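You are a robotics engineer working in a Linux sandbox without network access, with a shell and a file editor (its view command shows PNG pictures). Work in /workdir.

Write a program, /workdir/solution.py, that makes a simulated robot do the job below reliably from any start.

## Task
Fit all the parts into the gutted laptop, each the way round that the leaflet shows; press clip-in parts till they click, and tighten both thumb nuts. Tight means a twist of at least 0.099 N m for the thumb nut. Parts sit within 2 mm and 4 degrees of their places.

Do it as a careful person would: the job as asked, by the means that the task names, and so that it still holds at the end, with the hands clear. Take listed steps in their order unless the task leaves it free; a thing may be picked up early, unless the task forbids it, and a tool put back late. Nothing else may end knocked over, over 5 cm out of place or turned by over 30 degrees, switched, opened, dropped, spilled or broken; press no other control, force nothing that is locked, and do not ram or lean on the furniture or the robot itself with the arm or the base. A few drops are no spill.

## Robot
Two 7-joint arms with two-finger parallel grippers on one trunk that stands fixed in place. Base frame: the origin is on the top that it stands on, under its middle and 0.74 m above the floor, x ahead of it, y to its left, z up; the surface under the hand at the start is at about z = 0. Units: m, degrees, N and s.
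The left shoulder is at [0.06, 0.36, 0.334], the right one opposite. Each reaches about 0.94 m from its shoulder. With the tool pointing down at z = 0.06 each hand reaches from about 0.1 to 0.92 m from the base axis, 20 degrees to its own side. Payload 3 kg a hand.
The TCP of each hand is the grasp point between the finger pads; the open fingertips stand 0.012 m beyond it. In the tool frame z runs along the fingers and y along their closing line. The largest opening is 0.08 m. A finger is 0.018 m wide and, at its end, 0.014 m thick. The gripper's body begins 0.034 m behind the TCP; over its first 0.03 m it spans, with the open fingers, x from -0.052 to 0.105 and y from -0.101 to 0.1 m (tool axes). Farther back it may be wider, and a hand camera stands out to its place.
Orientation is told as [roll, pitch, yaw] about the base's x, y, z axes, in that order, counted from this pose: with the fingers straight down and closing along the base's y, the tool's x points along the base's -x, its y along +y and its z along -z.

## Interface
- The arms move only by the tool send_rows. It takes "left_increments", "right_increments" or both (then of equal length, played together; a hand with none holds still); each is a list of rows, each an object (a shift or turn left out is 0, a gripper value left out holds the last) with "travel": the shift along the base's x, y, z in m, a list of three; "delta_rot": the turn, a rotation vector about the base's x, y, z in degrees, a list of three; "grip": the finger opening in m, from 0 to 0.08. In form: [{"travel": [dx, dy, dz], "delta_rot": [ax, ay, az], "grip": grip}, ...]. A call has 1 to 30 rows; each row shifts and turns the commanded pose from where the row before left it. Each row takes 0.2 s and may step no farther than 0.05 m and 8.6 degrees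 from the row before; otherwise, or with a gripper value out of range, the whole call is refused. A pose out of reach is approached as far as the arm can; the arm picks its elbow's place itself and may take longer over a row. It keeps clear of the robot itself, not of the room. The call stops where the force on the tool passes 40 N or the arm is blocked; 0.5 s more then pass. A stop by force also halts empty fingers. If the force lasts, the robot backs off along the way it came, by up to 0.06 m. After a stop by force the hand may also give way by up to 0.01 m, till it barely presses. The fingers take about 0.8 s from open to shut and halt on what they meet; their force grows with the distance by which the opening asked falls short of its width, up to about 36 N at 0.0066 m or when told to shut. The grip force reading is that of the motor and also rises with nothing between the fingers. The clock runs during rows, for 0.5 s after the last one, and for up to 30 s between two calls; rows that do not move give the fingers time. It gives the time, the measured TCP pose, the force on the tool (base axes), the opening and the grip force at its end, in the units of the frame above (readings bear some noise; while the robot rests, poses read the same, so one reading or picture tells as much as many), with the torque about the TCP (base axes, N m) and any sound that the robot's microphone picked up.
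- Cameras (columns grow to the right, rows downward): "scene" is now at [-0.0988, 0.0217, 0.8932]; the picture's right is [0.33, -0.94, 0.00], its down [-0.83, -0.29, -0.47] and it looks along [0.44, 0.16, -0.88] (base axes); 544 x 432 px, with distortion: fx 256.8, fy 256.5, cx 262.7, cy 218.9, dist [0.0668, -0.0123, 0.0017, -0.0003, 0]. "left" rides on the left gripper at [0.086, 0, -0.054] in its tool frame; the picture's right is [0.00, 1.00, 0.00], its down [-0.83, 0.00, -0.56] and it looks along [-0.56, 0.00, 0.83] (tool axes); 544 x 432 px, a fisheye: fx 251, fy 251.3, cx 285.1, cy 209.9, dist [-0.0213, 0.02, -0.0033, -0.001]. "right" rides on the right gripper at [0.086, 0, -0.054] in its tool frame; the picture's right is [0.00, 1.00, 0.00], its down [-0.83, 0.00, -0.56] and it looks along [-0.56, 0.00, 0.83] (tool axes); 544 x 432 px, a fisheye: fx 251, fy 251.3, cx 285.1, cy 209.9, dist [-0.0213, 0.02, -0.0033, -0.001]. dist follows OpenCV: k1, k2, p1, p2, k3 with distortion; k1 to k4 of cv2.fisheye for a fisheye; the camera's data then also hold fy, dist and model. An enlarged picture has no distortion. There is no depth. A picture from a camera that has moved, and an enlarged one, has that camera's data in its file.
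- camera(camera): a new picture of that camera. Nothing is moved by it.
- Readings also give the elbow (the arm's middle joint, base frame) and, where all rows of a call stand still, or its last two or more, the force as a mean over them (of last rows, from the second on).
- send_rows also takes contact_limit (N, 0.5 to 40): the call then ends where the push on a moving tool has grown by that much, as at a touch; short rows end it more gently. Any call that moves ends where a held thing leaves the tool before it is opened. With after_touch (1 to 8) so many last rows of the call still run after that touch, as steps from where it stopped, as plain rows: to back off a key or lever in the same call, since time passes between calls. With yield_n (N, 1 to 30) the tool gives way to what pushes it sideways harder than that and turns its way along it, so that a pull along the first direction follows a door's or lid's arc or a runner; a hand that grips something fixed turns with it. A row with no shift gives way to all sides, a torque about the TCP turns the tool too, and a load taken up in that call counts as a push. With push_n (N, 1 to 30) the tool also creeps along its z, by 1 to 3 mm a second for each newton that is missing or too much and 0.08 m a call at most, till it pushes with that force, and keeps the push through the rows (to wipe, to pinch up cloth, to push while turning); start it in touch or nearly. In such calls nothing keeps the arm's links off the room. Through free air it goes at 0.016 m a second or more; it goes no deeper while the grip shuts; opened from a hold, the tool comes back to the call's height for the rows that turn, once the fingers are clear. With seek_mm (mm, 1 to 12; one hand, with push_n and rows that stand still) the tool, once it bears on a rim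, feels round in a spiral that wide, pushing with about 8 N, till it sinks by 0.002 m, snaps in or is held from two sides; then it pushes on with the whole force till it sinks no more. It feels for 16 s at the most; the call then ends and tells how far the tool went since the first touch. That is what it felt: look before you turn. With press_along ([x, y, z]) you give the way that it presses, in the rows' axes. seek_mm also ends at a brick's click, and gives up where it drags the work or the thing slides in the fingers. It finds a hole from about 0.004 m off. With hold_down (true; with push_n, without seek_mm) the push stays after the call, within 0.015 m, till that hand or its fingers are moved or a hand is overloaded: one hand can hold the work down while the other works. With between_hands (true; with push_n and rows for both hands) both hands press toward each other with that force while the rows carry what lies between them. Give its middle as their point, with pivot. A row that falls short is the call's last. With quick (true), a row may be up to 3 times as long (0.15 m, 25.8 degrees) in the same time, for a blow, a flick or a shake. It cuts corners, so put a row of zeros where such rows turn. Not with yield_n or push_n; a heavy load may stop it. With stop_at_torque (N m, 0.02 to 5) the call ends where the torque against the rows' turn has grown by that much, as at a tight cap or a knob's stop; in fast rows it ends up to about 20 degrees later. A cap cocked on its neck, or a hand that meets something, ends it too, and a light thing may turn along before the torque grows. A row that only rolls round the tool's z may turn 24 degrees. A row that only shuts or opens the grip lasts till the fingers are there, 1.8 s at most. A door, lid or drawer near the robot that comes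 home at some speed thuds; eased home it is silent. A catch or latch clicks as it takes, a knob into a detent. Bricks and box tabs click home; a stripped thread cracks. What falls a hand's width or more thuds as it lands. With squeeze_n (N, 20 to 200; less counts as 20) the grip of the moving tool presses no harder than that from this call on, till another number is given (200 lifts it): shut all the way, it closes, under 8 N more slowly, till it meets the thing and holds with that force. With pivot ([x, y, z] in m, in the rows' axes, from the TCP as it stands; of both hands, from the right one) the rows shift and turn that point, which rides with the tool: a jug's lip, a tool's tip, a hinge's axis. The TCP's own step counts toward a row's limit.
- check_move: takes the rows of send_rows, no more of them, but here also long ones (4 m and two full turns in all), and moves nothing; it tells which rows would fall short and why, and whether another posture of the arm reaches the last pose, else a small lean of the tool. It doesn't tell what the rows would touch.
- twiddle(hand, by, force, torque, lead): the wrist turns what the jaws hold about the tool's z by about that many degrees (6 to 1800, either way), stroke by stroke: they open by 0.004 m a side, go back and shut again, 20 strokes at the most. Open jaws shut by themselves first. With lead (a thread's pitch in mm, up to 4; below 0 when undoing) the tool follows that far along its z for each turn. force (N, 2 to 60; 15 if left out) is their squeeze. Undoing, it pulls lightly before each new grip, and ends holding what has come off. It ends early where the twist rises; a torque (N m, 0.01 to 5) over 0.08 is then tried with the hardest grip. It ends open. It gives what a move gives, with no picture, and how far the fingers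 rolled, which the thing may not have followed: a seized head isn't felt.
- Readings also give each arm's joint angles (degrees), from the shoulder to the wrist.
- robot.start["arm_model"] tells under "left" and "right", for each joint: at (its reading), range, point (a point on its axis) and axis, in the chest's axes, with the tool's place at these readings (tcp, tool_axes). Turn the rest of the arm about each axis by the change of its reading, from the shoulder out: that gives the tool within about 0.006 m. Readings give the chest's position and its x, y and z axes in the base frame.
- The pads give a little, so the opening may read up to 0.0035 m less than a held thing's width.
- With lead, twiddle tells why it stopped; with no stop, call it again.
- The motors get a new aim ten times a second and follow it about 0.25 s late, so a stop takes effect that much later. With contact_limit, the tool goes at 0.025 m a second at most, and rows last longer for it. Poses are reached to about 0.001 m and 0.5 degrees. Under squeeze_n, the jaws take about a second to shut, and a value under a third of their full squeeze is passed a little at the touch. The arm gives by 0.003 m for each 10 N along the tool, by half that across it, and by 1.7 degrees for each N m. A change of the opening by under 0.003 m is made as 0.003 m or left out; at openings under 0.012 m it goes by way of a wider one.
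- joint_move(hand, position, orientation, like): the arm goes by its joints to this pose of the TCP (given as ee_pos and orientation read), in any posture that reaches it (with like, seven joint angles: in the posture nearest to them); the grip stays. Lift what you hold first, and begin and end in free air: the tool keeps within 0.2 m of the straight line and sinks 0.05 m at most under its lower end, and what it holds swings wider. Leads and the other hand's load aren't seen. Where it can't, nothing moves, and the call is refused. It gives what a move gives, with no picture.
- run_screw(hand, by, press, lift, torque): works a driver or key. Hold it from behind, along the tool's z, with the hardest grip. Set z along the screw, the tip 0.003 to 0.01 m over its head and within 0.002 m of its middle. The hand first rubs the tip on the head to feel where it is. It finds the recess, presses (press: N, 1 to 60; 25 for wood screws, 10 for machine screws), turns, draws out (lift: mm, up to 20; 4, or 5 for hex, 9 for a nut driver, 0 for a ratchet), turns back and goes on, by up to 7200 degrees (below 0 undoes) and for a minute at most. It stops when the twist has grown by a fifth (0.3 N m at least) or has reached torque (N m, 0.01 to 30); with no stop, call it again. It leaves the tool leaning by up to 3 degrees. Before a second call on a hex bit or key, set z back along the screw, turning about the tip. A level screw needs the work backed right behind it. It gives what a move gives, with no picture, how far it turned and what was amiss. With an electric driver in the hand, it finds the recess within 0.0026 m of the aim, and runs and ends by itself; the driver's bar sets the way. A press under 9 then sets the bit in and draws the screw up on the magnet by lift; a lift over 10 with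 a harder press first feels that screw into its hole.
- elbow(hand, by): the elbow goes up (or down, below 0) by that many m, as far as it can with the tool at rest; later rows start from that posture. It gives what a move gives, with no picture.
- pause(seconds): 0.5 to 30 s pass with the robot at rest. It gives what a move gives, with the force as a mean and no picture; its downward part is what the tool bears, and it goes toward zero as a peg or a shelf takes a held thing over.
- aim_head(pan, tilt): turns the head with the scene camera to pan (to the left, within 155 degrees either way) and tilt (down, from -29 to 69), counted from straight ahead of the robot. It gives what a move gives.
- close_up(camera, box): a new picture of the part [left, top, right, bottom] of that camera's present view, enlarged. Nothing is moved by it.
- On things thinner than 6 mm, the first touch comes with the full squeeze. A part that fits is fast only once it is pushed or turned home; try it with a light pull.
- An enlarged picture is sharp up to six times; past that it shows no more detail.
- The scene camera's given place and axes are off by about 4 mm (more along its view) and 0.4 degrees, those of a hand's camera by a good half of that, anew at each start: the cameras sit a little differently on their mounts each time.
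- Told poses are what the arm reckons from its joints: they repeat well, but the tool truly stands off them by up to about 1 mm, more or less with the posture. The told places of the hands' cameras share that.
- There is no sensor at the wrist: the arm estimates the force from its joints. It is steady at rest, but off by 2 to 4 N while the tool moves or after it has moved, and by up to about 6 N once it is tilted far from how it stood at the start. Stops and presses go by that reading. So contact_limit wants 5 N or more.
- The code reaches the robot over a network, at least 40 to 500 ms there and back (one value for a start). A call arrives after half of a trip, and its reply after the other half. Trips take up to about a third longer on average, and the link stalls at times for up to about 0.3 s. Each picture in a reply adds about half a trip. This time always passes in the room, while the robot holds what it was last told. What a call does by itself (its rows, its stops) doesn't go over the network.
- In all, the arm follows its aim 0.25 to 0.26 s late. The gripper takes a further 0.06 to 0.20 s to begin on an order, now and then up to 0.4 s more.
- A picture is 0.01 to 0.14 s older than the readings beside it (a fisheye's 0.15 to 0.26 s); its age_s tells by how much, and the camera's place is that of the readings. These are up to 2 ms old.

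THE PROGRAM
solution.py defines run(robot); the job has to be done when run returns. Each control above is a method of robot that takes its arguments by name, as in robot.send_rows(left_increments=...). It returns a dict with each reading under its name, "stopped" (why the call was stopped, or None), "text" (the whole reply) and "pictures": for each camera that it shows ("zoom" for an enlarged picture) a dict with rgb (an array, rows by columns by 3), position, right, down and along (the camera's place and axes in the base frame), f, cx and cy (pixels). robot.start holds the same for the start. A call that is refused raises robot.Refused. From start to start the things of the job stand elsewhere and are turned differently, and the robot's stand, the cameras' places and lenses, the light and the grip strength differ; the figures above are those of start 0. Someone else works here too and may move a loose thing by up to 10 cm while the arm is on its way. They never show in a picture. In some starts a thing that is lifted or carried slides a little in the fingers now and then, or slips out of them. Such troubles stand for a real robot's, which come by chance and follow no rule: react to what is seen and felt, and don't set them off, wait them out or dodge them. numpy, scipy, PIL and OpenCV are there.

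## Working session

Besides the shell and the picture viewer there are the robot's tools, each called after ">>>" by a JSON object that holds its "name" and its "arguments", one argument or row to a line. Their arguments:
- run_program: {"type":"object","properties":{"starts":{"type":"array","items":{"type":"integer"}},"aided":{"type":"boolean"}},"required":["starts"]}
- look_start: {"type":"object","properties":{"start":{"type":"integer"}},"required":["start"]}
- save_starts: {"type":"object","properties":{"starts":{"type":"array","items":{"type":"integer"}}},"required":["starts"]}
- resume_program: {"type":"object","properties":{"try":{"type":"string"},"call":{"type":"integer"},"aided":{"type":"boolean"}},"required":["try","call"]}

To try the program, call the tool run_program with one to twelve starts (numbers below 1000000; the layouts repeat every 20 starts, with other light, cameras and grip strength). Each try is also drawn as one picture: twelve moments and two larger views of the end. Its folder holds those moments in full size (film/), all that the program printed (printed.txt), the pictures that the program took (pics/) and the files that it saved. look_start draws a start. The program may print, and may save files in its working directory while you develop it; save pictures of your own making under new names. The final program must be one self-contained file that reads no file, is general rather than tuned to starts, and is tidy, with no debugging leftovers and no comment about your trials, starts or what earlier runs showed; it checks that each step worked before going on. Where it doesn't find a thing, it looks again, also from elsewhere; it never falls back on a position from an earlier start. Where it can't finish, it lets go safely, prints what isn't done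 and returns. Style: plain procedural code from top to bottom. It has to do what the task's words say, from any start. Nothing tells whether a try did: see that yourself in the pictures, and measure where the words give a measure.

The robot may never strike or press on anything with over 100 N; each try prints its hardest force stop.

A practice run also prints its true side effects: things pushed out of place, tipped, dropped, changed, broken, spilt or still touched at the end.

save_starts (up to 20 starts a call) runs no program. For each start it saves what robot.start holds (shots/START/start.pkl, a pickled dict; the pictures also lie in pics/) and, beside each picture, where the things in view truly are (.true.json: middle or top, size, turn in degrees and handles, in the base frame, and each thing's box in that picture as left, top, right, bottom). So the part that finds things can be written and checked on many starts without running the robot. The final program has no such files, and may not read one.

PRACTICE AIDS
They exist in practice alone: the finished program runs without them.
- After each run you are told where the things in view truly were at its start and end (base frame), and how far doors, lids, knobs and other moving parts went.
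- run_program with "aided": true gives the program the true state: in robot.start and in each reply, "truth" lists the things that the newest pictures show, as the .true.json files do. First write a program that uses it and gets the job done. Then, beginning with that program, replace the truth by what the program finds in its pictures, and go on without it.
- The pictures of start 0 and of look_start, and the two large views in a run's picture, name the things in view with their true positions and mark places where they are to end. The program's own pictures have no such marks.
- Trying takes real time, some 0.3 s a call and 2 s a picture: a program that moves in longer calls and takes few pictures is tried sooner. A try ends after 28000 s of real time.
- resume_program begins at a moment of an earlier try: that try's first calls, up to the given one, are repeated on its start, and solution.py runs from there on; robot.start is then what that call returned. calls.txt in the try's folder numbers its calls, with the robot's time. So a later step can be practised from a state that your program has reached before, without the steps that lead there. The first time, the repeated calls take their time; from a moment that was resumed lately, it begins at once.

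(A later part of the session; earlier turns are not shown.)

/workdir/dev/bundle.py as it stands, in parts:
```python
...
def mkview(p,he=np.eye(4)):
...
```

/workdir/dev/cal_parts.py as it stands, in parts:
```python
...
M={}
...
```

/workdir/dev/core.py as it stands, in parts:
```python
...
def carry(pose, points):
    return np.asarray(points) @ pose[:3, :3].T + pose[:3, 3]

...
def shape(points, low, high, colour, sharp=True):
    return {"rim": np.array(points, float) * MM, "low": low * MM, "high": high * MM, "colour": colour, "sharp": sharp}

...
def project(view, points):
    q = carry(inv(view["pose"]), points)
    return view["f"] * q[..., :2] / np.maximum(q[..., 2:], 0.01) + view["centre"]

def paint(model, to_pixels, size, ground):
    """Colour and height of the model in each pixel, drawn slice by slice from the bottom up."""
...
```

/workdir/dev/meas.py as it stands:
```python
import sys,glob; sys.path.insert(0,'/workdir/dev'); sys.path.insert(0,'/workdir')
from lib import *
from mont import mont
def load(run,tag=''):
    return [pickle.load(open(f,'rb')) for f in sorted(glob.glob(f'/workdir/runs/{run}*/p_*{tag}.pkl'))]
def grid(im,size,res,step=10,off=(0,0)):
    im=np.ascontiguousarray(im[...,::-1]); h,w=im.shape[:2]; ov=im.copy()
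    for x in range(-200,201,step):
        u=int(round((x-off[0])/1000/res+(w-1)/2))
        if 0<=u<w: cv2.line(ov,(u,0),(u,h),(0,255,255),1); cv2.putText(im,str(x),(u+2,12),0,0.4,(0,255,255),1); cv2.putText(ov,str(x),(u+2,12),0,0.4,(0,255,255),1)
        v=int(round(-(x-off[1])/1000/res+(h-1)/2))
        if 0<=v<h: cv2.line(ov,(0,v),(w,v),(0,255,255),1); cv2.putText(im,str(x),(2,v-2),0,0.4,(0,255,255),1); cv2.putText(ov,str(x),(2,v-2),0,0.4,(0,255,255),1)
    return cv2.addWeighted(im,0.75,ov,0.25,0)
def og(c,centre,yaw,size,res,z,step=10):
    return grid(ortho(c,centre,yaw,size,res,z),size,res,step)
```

View /workdir/pics/a.png

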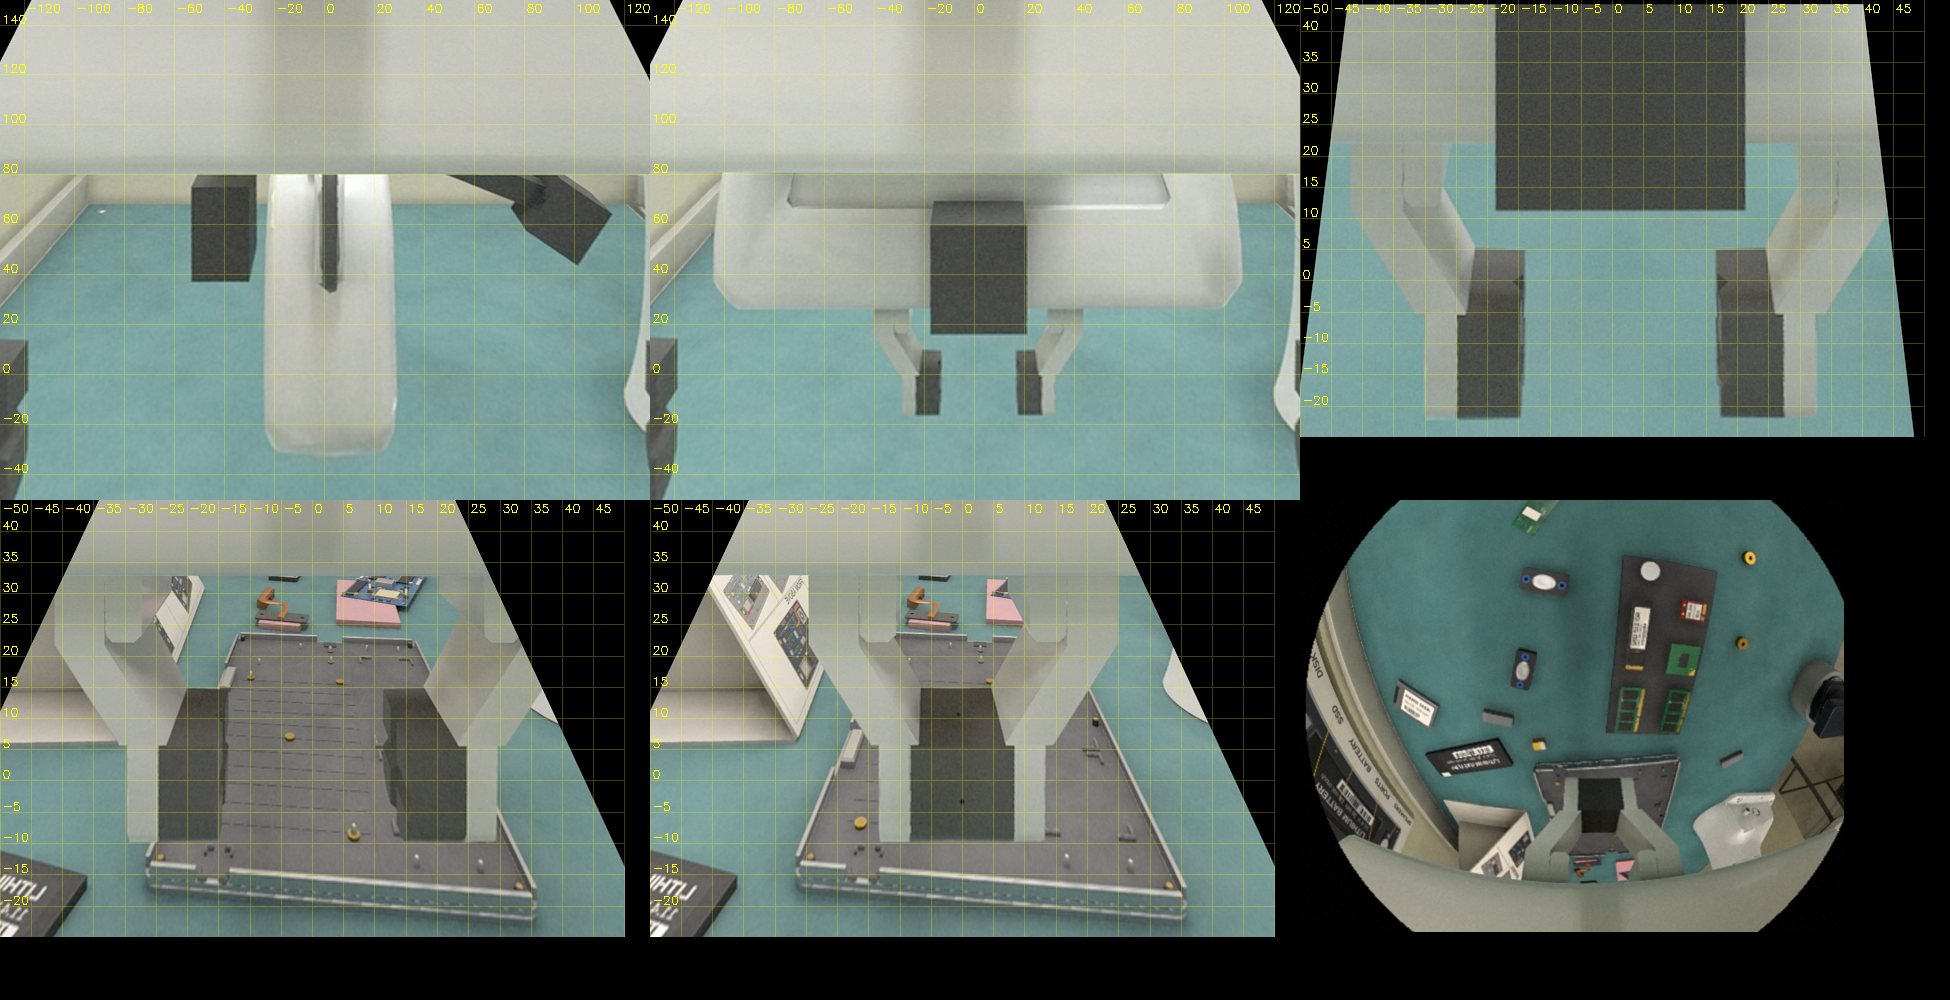

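```bash
cd /workdir/dev; cat > t5.py <<'E'
from cal_left import *
import cal_lap
init,he,par=pickle.load(open('p2.pkl','rb')); i2,h2,p2,_=pickle.load(open('p4.pkl','rb')); init.update(i2); he.update(h2); par.update(p2)
print({k:round(float(v),2) for k,v in pickle.load(open('lap.pkl','rb'))[0].items()})
P=load('011'); V=[mkview(p,he[p['cam']]) for p in P]
gain={}
for c in ('left','right'):
    px=np.vstack([v['rgb'][::8,::8].reshape(-1,3) for v in V if v['cam']==c]).astype(float)
    t=px[(px[:,1]>px[:,0]*1.15)&(px[:,2]>px[:,0]*1.1)&(abs(px[:,1]-px[:,2])<0.2*px[:,1])]
    gain[c]=np.array([70,115,115])/np.median(t,0); print(c,np.median(t,0))
for n in init:
    m=M[n.rstrip('AB')][0](par); acc={}
    for v in V:
        if v['tag']!=n.rstrip('AB'): continue
        mm=[dict(s,colour=(k+1,255,255)) for k,s in enumerate(m)]
        col,_=paint(mm,lambda p:project(v,carry(init[n],p)),v['rgb'].shape[1::-1],(0,0,0))
        for k,s in enumerate(m):
            sel=(col[...,0]==k+1)&(col[...,1]==255)&(v['hidden']==0)
            if sel.sum()>30: acc.setdefault(s['colour'],[]).append(np.median(v['rgb'][sel],0)*gain[v['cam']])
    print(n,{c:(np.round(np.median(a,0)).astype(int).tolist(),int(np.min(np.mean(a,1))),int(np.max(np.mean(a,1)))) for c,a in acc.items()})
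E
python3 t5.py
```

```text
{'fl': 8.0, 'sx0': -66.02, 'sx1': 130.15, 'sy0': -13.91, 'sy1': 82.18, 'sd': 8.11, 'sz': 12.65, 'mx': 32.02, 'my': 34.15, 'pz': 18.14, 'px0': -140.17, 'px1': -112.11, 'py': -5.87, 'pd': 7.26, 'psz': 11.54, 'ppz': 16.43, 'fx0': -146.13, 'fy0': 31.08, 'fx1': -100.07, 'fy1': 77.15, 'fz': 16.15, 'kx': 148.12, 'ky0': -50.99, 'ky1': -89.02, 'kz': 16.09, 'td': 1.9, 'bx': 162.11, 'by': 106.09, 'by2': 106.2, 'bz': 15.94, 'bd': 3.23, 'hx': 57.05, 'hy': 105.2, 'hw': 36.56, 'hd': 8.51, 'hz': 17.59, 'wz': 17.2, 'wt': 2.56, 'wx': 168.66, 'wy': 113.62}
left [60. 94. 90.]
right [65. 97. 94.]
disk {(110, 110, 110): ([113, 121, 117], 97, 136), (215, 215, 205): ([219, 229, 215], 191, 242), (40, 40, 42): ([38, 40, 39], 34, 47)}
battery {(40, 40, 42): ([52, 55, 54], 40, 60), (215, 215, 205): ([229, 241, 230], 153, 264)}
hinge {(110, 110, 110): ([111, 121, 120], 102, 126)}
jack {(210, 160, 30): ([220, 191, 61], 123, 176), (165, 165, 165): ([243, 258, 254], 206, 262)}
port {(35, 110, 55): ([39, 103, 66], 61, 106), (165, 165, 165): ([208, 223, 220], 147, 271), (215, 215, 205): ([218, 228, 210], 207, 252), (40, 40, 42): ([43, 76, 69], 53, 67)}
cpu {(35, 110, 55): ([85, 134, 104], 93, 142), (110, 110, 110): ([120, 130, 132], 89, 289), (210, 160, 30): ([240, 213, 78], 133, 196)}
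speakerA {(40, 40, 42): ([13, 18, 20], 4, 138), (165, 165, 165): ([181, 193, 187], 147, 245), (40, 75, 130): ([54, 90, 157], 75, 119)}
speakerB {(40, 40, 42): ([9, 12, 17], 7, 83), (165, 165, 165): ([230, 247, 245], 184, 269), (40, 75, 130): ([71, 125, 210], 107, 152)}
ramA {(35, 110, 55): ([51, 113, 74], 72, 94), (40, 40, 42): ([64, 68, 66], 56, 71), (185, 145, 50): ([172, 164, 71], 122, 196)}
ramB {(35, 110, 55): ([55, 122, 81], 71, 160), (40, 40, 42): ([65, 68, 67], 62, 84), (185, 145, 50): ([199, 185, 83], 105, 260)}
ssd {(40, 40, 42): ([52, 54, 53], 38, 124), (215, 215, 205): ([242, 254, 243], 185, 288), (185, 145, 50): ([185, 166, 70], 104, 171)}
wifi {(165, 45, 35): ([125, 65, 53], 66, 173), (40, 40, 42): ([68, 66, 60], 60, 76), (215, 215, 205): ([238, 250, 239], 236, 251), (185, 145, 50): ([233, 205, 84], 94, 246)}
cell {(165, 165, 165): ([199, 213, 203], 193, 232)}
nut {(185, 145, 50): ([183, 151, 50], 98, 173), (40, 40, 42): ([22, 23, 2], 8, 46)}
sink {(110, 110, 110): ([99, 106, 109], 83, 119), (40, 40, 42): ([43, 41, 42], 22, 84), (165, 90, 45): ([175, 116, 66], 66, 156)}
fan {(165, 165, 165): ([174, 185, 164], 159, 227), (40, 40, 42): ([14, 15, 13], 5, 67), (165, 45, 35): ([174, 50, 40], 82, 121)}
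board {(40, 75, 130): ([48, 80, 105], 55, 100), (165, 165, 165): ([142, 151, 139], 109, 231), (40, 40, 42): ([46, 50, 49], 25, 91), (195, 190, 150): ([188, 190, 153], 131, 224), (185, 145, 50): ([164, 140, 59], 56, 193), (215, 215, 205): ([194, 203, 194], 110, 278)}
```

```bash
cd /workdir; ls; ls dev; wc -l dev/*.py; cat dev/core.py
```

```text
dev
mont.py
pics
runs
shots
solution.py
start0
__pycache__
bundle.py
cal_lap.py
cal_left.py
cal_left2.py
cal_parts.py
cal_parts2.py
cal_parts3.py
cal_pts.py
core.py
he12.pkl
kin.py
lap.pkl
lib.py
meas.py
p1.pkl
p2.pkl
p3.pkl
p4.pkl
t1.py
t2.py
t3.py
t4.py
t5.py
   74 dev/bundle.py
   23 dev/cal_lap.py
   37 dev/cal_left.py
   22 dev/cal_left2.py
   50 dev/cal_parts.py
   20 dev/cal_parts2.py
   17 dev/cal_parts3.py
   24 dev/cal_pts.py
  126 dev/core.py
   38 dev/kin.py
   79 dev/lib.py
   15 dev/meas.py
    8 dev/t1.py
   11 dev/t2.py
   15 dev/t3.py
   16 dev/t4.py
   20 dev/t5.py
  595 total
import cv2
import numpy as np
from scipy.spatial.transform import Rotation

MM = 0.001

def frame(position=(0, 0, 0), axes=None):
    pose = np.eye(4)
    pose[:3, 3] = position
    if axes is not None:
        pose[:3, :3] = axes
    return pose

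def turn(x=0.0, y=0.0, z=0.0):
    return Rotation.from_euler("xyz", [x, y, z], degrees=True).as_matrix()

def flat(x, y, z, yaw=0.0):
    return frame((x, y, z), turn(z=yaw))

def nudge(step):
    return frame(step[:3], Rotation.from_rotvec(step[3:]).as_matrix())

def difference(pose):
    return np.r_[pose[:3, 3], Rotation.from_matrix(pose[:3, :3]).as_rotvec()]

def carry(pose, points):
    return np.asarray(points) @ pose[:3, :3].T + pose[:3, 3]

inv = np.linalg.inv

def yaw_of(pose):
    return np.degrees(np.arctan2(pose[1, 0], pose[0, 0]))

def shape(points, low, high, colour, sharp=True):
    return {"rim": np.array(points, float) * MM, "low": low * MM, "high": high * MM, "colour": colour, "sharp": sharp}

def block(x, y, wide, deep, low, high, colour, corner=0.0, sharp=True):
    points = []
    for k, (sx, sy) in enumerate(((1, 1), (-1, 1), (-1, -1), (1, -1))):
        for a in np.radians(90 * k + (np.linspace(0, 90, 4) if corner else np.array([45]))):
            points.append((x + sx * (wide / 2 - corner) + corner * np.cos(a), y + sy * (deep / 2 - corner) + corner * np.sin(a)))
    return shape(points, low, high, colour, sharp)

def disc(x, y, wide, low, high, colour, deep=None, sharp=True):
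    a = np.linspace(0, 2 * np.pi, 20, endpoint=False)
    return shape(np.c_[x + wide / 2 * np.cos(a), y + (deep or wide) / 2 * np.sin(a)], low, high, colour, sharp)

def project(view, points):
    q = carry(inv(view["pose"]), points)
    return view["f"] * q[..., :2] / np.maximum(q[..., 2:], 0.01) + view["centre"]

def paint(model, to_pixels, size, ground):
    """Colour and height of the model in each pixel, drawn slice by slice from the bottom up."""
    colour = np.full((size[1], size[0], 3), ground, np.uint8)
    height = np.full((size[1], size[0]), -1.0, np.float32)
    slices = []
    for k, s in enumerate(model):
        levels = np.linspace(s["low"], s["high"], int(np.ceil((s["high"] - s["low"]) / (0.3 * MM))) + 1)
        rims = to_pixels(np.dstack([np.repeat(s["rim"][None], len(levels), 0), np.repeat(levels[:, None], len(s["rim"]), 1)]))
        rims = np.clip(rims * 16, -2 ** 20, 2 ** 20).astype(np.int32)
        slices += [(z, k, rim, s["colour"] if z == levels[-1] else [0.55 * c for c in s["colour"]]) for z, rim in zip(levels, rims)]
    for z, _, rim, tone in sorted(slices, key=lambda s: s[:2]):
        cv2.fillPoly(colour, [rim], tone, cv2.LINE_8, 4)
        cv2.fillPoly(height, [rim], float(z), cv2.LINE_8, 4)
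    return colour, height

def edge_points(model, spacing, ref=None):
    """Points on the upper and lower rims, the way each rim runs there, and whether it is a lower rim."""
    out = []
    for k, s in enumerate(model):
        if not s["sharp"]:
            continue
        r = (ref or model)[k]
        side = np.roll(s["rim"], -1, 0) - s["rim"]
        length = np.linalg.norm(np.roll(r["rim"], -1, 0) - r["rim"], axis=1)
        ends = np.cumsum(length)
        count = max(12, int(ends[-1] / spacing))
        along = (np.arange(count) + 0.5) * ends[-1] / count
        i = np.searchsorted(ends, along)
        xy = s["rim"][i] + side[i] * (1 - (ends[i] - along) / length[i])[:, None]
        way = side[i] / np.linalg.norm(side[i], axis=1)[:, None]
        for lower, z in enumerate([s["high"]] + [s["low"]] * int(r["high"] - r["low"] > 0.7 * MM)):
            out.append(np.c_[xy, np.full(count, z), way, np.zeros(count), np.full(count, lower), np.full(count, k)])
    return np.vstack(out)

def sample(image, uv, how=cv2.INTER_LINEAR):
    uv = np.asarray(uv, np.float32).reshape(len(uv), -1, 2)
    return cv2.remap(image, uv[..., 0], uv[..., 1], how, borderMode=cv2.BORDER_REPLICATE)

def visible_edges(model, edges, pose, view):
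    rows, cols = view["rgb"].shape[:2]
    colour, height = paint(model, lambda p: project(view, carry(pose, p)), (cols, rows), (70, 120, 118))
    points, way, lower = edges[:, :3], edges[:, 3:6], edges[:, 6] > 0
    uv = project(view, carry(pose, points))
    run = project(view, carry(pose, points + 0.1 * MM * way)) - uv
    normal = run[:, ::-1] * (1, -1) / (np.linalg.norm(run, axis=1)[:, None] + 1e-9)
    eye = carry(inv(pose), view["pose"][:3, 3]) - points
    facing = way[:, 1] * eye[:, 0] - way[:, 0] * eye[:, 1] > 0.05 * eye[:, 2]
    sides = uv[:, None] + normal[:, None] * np.array([-2.0, 2.0])[:, None]
    seen = (uv > 4).all(1) & (uv < (cols - 5, rows - 5)).all(1) & (facing | ~lower)
    seen &= carry(inv(view["pose"]) @ pose, points)[:, 2] > 0.03
    seen &= sample(height, sides, cv2.INTER_NEAREST).min(1) < points[:, 2] + 0.25 * MM
    seen &= sample(view["hidden"], uv, cv2.INTER_NEAREST)[:, 0] == 0
    tones = sample(colour, sides, cv2.INTER_NEAREST).astype(float)
    step = tones[:, 1] - tones[:, 0]
    seen &= np.abs(step).sum(1) > 8
    scale = view["f"] / np.linalg.norm(eye, axis=1)
    return np.flatnonzero(seen), uv[seen], normal[seen], step[seen], scale[seen]

def find_edges(view, uv, normal, step, reach):
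    """How far along its normal each edge lies in the picture, and how clear it is."""
    reach = np.maximum(reach, 2.0)
    span = int(np.ceil(reach.max())) + 2
    offsets = np.arange(-span, span + 1.0)
    line = uv[:, None] + normal[:, None] * offsets[:, None]
    beside = normal[:, None, ::-1] * (1, -1)
    profile = sum(sample(view["smooth"], line + k * beside) for k in (-2, 0, 2)) / 3
    slope = np.gradient(profile, axis=1)
    size = np.linalg.norm(slope, axis=2)
    agree = np.einsum("nsc,nc->ns", slope, step / np.linalg.norm(step, axis=1)[:, None]) / (size + 1e-6)
    peak = (size >= np.roll(size, 1, 1)) & (size > np.roll(size, -1, 1)) & (np.abs(offsets) <= reach[:, None])
    score = peak * size / (size + 6) * (1.5 + agree) * np.exp(-0.7 * (offsets / reach[:, None]) ** 2)
    n, best = np.arange(len(uv)), np.clip(score.argmax(1), 1, 2 * span - 1)
    a, b, c = size[n, best - 1], size[n, best], size[n, best + 1]
    shift = offsets[best] + np.clip(0.5 * (a - c) / np.minimum(a - 2 * b + c, -1e-6), -0.5, 0.5)
    return shift, (score[n, best] > 0) * b ** 2 / (b ** 2 + 16) * np.where(agree[n, best] > 0, 1, 0.3)
```

```bash
cd /workdir; cat dev/kin.py; cat dev/bundle.py; cat dev/lib.py
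```

```text
from core import *
ARM={}
def load_arms(start):
    for hand,m in start['arm_model'].items():
        chest=frame(start['chest position'],np.array(start['chest axes']).T)
        axes=np.array(m['axis'])@chest[:3,:3].T
        ARM[hand]=dict(at=np.array(m['at']),range=np.array(m['range']),points=carry(chest,m['point']),axes=axes/np.linalg.norm(axes,axis=1)[:,None],
            tool=chest@frame(m['tcp'],Rotation.from_matrix(np.array(m['tool_axes']).T).as_matrix()))
def chain(hand,q):
    arm=ARM[hand]; turns=Rotation.from_rotvec(arm['axes']*(q-arm['at'])[:,None],degrees=True).as_matrix()
    pose=np.eye(4); points=np.empty((7,3)); axes=np.empty((7,3))
    for i in range(7):
        p=arm['points'][i]; points[i]=pose[:3,:3]@p+pose[:3,3]; axes[i]=pose[:3,:3]@arm['axes'][i]
        pose=pose@frame(p-turns[i]@p,turns[i])
    return points,axes,pose@arm['tool']
def solve(hand,pose,q,free=6):
    q=np.array(q,float)
    for _ in range(30):
        points,axes,tool=chain(hand,q)
        miss=np.r_[pose[:3,3]-tool[:3,3],0.3*Rotation.from_matrix(pose[:3,:3]@tool[:3,:3].T).as_rotvec()]
        if np.linalg.norm(miss)<2e-4: return q
        J=np.c_[np.cross(axes,tool[:3,3]-points),0.3*axes].T[:,:free]
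        step=np.degrees(np.linalg.solve(J.T@J+(1e-5+0.02*miss@miss)*np.eye(free),J.T@miss))
        q[:free]+=step*min(1,25/np.abs(step).max())
    return None
def upright(x,y,z,yaw,pitch=0): return frame((x,y,z),turn(z=yaw)@turn(y=pitch)@np.diag([-1.,1,-1]))
if __name__=='__main__':
    import pickle,time
    load_arms(pickle.load(open('/workdir/shots/0/start.pkl','rb')))
    for z in (0.03,0.1):
      for r in (0.18,0.2,0.22,0.24,0.26,0.28,0.35):
        q=np.array([0,10,0,160,0,5,0.])
        for phi in range(0,121,15):
            q[6]=phi; t=time.time()
            s=solve('right',upright(0.06+r,-0.36,z,0),q)
            if s is not None:
                q=s.copy(); P=chain('right',q)[0]-[0.06,-0.36,0]
                if phi%30==0: print(z,r,phi,np.round(q),'elbow',np.round(P[3],2),'wrist',np.round(P[4],2),round(np.hypot(*P[4,:2]),3))
import sys; sys.path.insert(0,'/workdir/dev')
from core import *
from meas import load, mont, rot
import copy
CAM0=frame((0.086,0,-0.054),np.array([[0,1,0],[-0.8276,0,-0.5613],[-0.5613,0,0.8276]]).T)
def mkview(p,he=np.eye(4)):
    A=Rotation.from_matrix(np.array([p['right'],p['down'],p['along']]).T).as_matrix()
    told=frame(p['position'],A)
    v=dict(told=told,pose=told@he,f=p['f'],centre=np.array([p['cx'],p['cy']]),rgb=p['rgb'],cam=p['cam'],tag=p['tag'])
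    v['smooth']=cv2.GaussianBlur(p['rgb'].astype(np.float32),(0,0),0.8)
    v['hidden']=np.zeros(p['rgb'].shape[:2],np.uint8)
    h=p['cam']; 
    if h!='scene':
        g=p['state'][h+'_finger_gap']/2; v['gap']=2*g; v['state']=p['state']
        cv=dict(v,pose=CAM0@he)
        for s in (1,-1):
            pts=[(x,s*(g+y),z) for x in (-0.014,0.014) for y,z in ((-0.003,0.015),(0.02,0.015),(-0.003,-0.05),(0.04,-0.05))]
            cv2.fillConvexPoly(v['hidden'],cv2.convexHull(np.clip(project(cv,np.array(pts)),-9999,9999).astype(np.int32)),1)
    return v
def overlay(model,pose,v,spacing=0.7e-3,scale=1):
    e=edge_points(model,spacing); i,uv,n,st,sc=visible_edges(model,e,pose,v)
    im=cv2.resize(np.ascontiguousarray(v['rgb'][...,::-1]),None,fx=scale,fy=scale,interpolation=cv2.INTER_CUBIC)
    for p in uv: cv2.circle(im,tuple((((p+0.5)*scale-0.5)*16).astype(int)),8,(255,0,255),-1,cv2.LINE_AA,4)
    return im
def bundle(objs,views,he,par,reaches=(3,2,1.2,0.8,0.5,0.35,0.3,0.3),spacing=1e-3,he_sig=(3e-3,0.01),stop_sig=(3e-4,1.5e-3),verbose=True,fixpar=2,psig=1.0):
    """objs: list of dict(fn, pose, sig, tags); he: dict cam->4x4; par: dict of free sizes"""
    stops={}
    for v in views: v['stop']=stops.setdefault((v['cam'],)+tuple(np.round(v['told'][:3,3]/0.003)),len(stops))
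    cams=sorted(he); names=list(par); no,ns=len(objs),len(stops)
    x=np.zeros(6*no+6*len(cams)+6*ns+len(names)); P0=np.array([par[k] for k in names],float)
    oc,os_,op=6*no,6*no+6*len(cams),6*no+6*len(cams)+6*ns
    sig=np.concatenate([o['sig'] for o in objs]+[[he_sig[0]]*3+[he_sig[1]]*3]*len(cams)+[[stop_sig[0]]*3+[stop_sig[1]]*3]*ns+[[psig]*len(names)])
    def state(x):
        pr=dict(zip(names,P0+x[op:]))
        poses=[o['pose']@nudge(x[6*k:6*k+6]) for k,o in enumerate(objs)]
        hes={c:he[c]@nudge(x[oc+6*k:oc+6*k+6]) for k,c in enumerate(cams)}
        st=[nudge(x[os_+6*k:os_+6*k+6]) for k in range(ns)]
        C=frame((0,0,0.12))
        return pr,poses,hes,[v['told']@C@st[v['stop']]@inv(C)@hes[v['cam']] for v in views]
    for it,reach in enumerate(reaches):
        pr,poses,hes,vp=state(x); refs=[o['fn'](pr) for o in objs]; obs=[]
        for j,v in enumerate(views):
            v['pose']=vp[j]
            for k,o in enumerate(objs):
                if not any(t in v['tag'] for t in o['tags']): continue
                e=edge_points(refs[k],o.get('spacing',spacing)); i,uv,n,st,sc=visible_edges(refs[k],e,poses[k],v)
                if len(i)<5: continue
                sh,w=find_edges(v,uv,n,st,reach*1e-3*sc)
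                obs.append((j,k,i,uv+n*sh[:,None],n,w,sc))
        cache={}
        def res(x):
            pr,poses,hes,vp=state(x); key=x[op:].tobytes()
            if key not in cache: cache[key]=[edge_points(o['fn'](pr),o.get('spacing',spacing),refs[k])[:,:3] for k,o in enumerate(objs)]
            E=cache[key]
            return np.concatenate([((project(dict(views[j],pose=vp[j]),carry(poses[k],E[k][i]))-t)*n).sum(1)/sc*1e3 for j,k,i,t,n,w,sc in obs])
        r0=res(x); W=np.concatenate([o[5] for o in obs]); free=np.arange(len(x) if it>=fixpar else op)
        J=np.stack([(res(x+np.eye(len(x))[a]*(1e-6 if a<op else 1e-3))-r0)/(1e-6 if a<op else 1e-3) for a in free],1)
        d=np.zeros(len(free))
        for _ in range(8):
            r=r0+J@d; w=W/(1+(r/(0.25*reach))**2)**2/0.3**2
            H=J.T@(J*w[:,None])+np.diag(sig[free]**-2.)
            d=-np.linalg.solve(H,J.T@(w*r0)+x[free]/sig[free]**2)
        x[free]+=d; r=r0+J@d
        if verbose: print('reach',reach,'n',len(r),'med |r| mm',round(np.median(np.abs(r[W>0.3])),3),'inl',round(np.mean((np.abs(r)<0.15)&(W>0.3)),2))
    pr,poses,hes,vp=state(x)
    for v,p in zip(views,vp): v['pose']=p
    for o,p in zip(objs,poses): o['pose']=p
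    he.update(hes); par.update(pr)
    if verbose:
        for o in objs: d=difference(o['pose']); print(o['tags'],np.round(d[:3]*1e3,2),np.round(Rotation.from_matrix(o['pose'][:3,:3]).as_euler('xyz',degrees=True),2))
        for c in cams: d=difference(he[c]); print('he',c,np.round(d[:3]*1e3,2),np.round(np.degrees(d[3:]),2))
        S=x[os_:op].reshape(-1,6); print('stop rms',np.round(S[:,:3].std(0)*1e3,2),np.round(np.degrees(S[:,3:].std(0)),3))
        print({k:round(float(v),2) for k,v in par.items()})
    return x[os_:op].reshape(-1,6)
import numpy as np, cv2, pickle, json
from scipy.spatial.transform import Rotation as Rot
R0=np.diag([-1.,1,-1])
def rot(rpy): return Rot.from_euler('xyz',rpy,degrees=True).as_matrix()@R0
def down(yaw,pitch=0): return Rot.from_euler('yz',[pitch,yaw],degrees=True).as_matrix()@R0
CAM=np.array([0.086,0,-0.054])
class Bot:
    def __init__(s,robot):
        s.r=robot; s.st=dict(robot.start); s.n=0; s.log=[]
        s.cmd={h:[s.pos(h),s.ori(h)] for h in ('left','right')}
    def upd(s,r):
        s.st.update(r); return r
    def pos(s,h): return np.array(s.st[h+'_ee_pos'])
    def ori(s,h): return rot(s.st[h+'_orientation'])
    def rows(s,h,p=None,R=None,grip=None,step=0.045,ang=8,n=None,turn=None):
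        p=s.cmd[h][0] if p is None else np.array(p,float)
        d=p-s.cmd[h][0]
        w=np.zeros(3) if R is None else Rot.from_matrix(R@s.cmd[h][1].T).as_rotvec(degrees=True)
        if turn is not None: w=np.array(turn,float)
        n=n or int(max(1,np.ceil(np.linalg.norm(d)/step),np.ceil(np.linalg.norm(w)/ang)))
        row={'travel':(d/n).tolist(),'delta_rot':(w/n).tolist()}
        if grip is not None: row['grip']=grip
        return [row]*n
    def send(s,h,rows,**kw):
        for i in range(0,len(rows),30):
            r=s.upd(s.r.send_rows(**{h+'_increments':rows[i:i+30]},**kw))
            for row in rows[i:i+30]:
                s.cmd[h]=[s.cmd[h][0]+row.get('travel',[0,0,0]),Rot.from_rotvec(row.get('delta_rot',[0,0,0]),degrees=True).as_matrix()@s.cmd[h][1]]
            if r['stopped'] or 'short' in r['text'] or 'push_n' in kw: s.cmd[h]=[s.pos(h),s.ori(h)]
            if r['stopped']: print('STOPPED',r['stopped']); break
        return r
    def go(s,h,p=None,R=None,grip=None,step=0.045,ang=8,n=None,turn=None,**kw):
        r=s.send(h,s.rows(h,p,R,grip,step,ang,n,turn),**kw)
        if p is not None and np.linalg.norm(s.pos(h)-p)>0.002 and not r['stopped']: print('SHORT',h,np.round(p,4),s.pos(h),r['text'][-300:])
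        return r
    def show(s,h,tag=''):
        t=s.st
        print(tag,h,'t',t['time_s'],'p',t[h+'_ee_pos'],'o',t[h+'_orientation'],'F',t[h+'_contact_force'],'T',t[h+'_wrist_torque'],'gap',t[h+'_finger_gap'],'gf',t[h+'_gripper_force'],'stop',t['stopped'],{k:v for k,v in t.items() if 'sound' in k or 'heard' in k})
    def keep(s,pic,tag,truth=None,cam=None):
        d=dict(pic); d['tag']=tag; d['truth']=truth; d['cam']=cam
        d['state']={k:v for k,v in s.st.items() if k.startswith(('left_','right_','time'))}
        pickle.dump(d,open(f'p_{s.n:03d}_{tag}.pkl','wb')); s.n+=1
        return d
    def cam(s,c,tag='c'):
        r=s.r.camera(camera=c); return s.keep(r['pictures'][c],tag,r.get('truth'),c)
    def zoom(s,c,box,tag='z'):
        box=np.clip(box,0,[544,432,544,432])
        if box[2]-box[0]<20 or box[3]-box[1]<20: return None
        r=s.r.close_up(camera=c,box=[int(round(b)) for b in box]); return s.keep(r['pictures']['zoom'],tag,r.get('truth'),c)
    def campose(s,h):
        R=s.ori(h); c=dict(s.r.start['pictures'][h]) if h in s.r.start.get('pictures',{}) else dict(f=251,fy=251.3,cx=285.1,cy=209.9,dist=[-0.0213,0.02,-0.0033,-0.001],model='fisheye')
        c.update(position=s.pos(h)+R@CAM,right=R@[0,1,0],down=R@[-0.8276,0,-0.5613],along=R@[-0.5613,0,0.8276]); return c
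    def zoom_at(s,h,p,half,tag='z'):
        c=s.campose(h); uv=project(c,np.array([p]))[0]; w=half/np.linalg.norm(np.array(p)-c['position'])*c['f']
        return s.zoom(h,[uv[0]-w,uv[1]-w,uv[0]+w,uv[1]+w],tag)
    def view(s,h,p,dist,yaw=0,tilt=0):
        "camera centre ray through p, tilt from vertical (toward yaw direction)"
        R=down(yaw,34.15-tilt); along=R@[-0.5613,0,0.8276]
        return s.go(h,np.array(p)-along*dist-R@CAM,R)
def axes(c): return np.array([c['right'],c['down'],c['along']],float)
def project(c,P):
    q=(np.asarray(P,float)-c['position'])@axes(c).T
    x,y=q[...,0]/q[...,2],q[...,1]/q[...,2]
    m=c.get('model')
    if m=='fisheye':
        r=np.hypot(q[...,0],q[...,1])+1e-12; th=np.arctan2(r,q[...,2]); k=c['dist']
        td=th*(1+k[0]*th**2+k[1]*th**4+k[2]*th**6+k[3]*th**8); x,y=q[...,0]*td/r,q[...,1]*td/r
    elif m=='radial':
        k1,k2,p1,p2,k3=c['dist']; r2=x*x+y*y; g=1+k1*r2+k2*r2**2+k3*r2**3
        x,y=x*g+2*p1*x*y+p2*(r2+2*x*x),y*g+p1*(r2+2*y*y)+2*p2*x*y
    return np.stack([c['f']*x+c['cx'],c.get('fy',c['f'])*y+c['cy']],-1)
def ortho(c,centre,yaw,size,res,z):
    "picture of plane z; x of the frame to the right, y up"
    w,h=int(size[0]/res),int(size[1]/res)
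    u,v=np.meshgrid((np.arange(w)-(w-1)/2)*res,-(np.arange(h)-(h-1)/2)*res)
    a=np.radians(yaw)
    P=np.stack([centre[0]+u*np.cos(a)-v*np.sin(a),centre[1]+u*np.sin(a)+v*np.cos(a),np.full(u.shape,z)],-1)
    uv=project(c,P).astype(np.float32)
    return cv2.remap(np.ascontiguousarray(c['rgb']),uv[...,0],uv[...,1],cv2.INTER_CUBIC)
```

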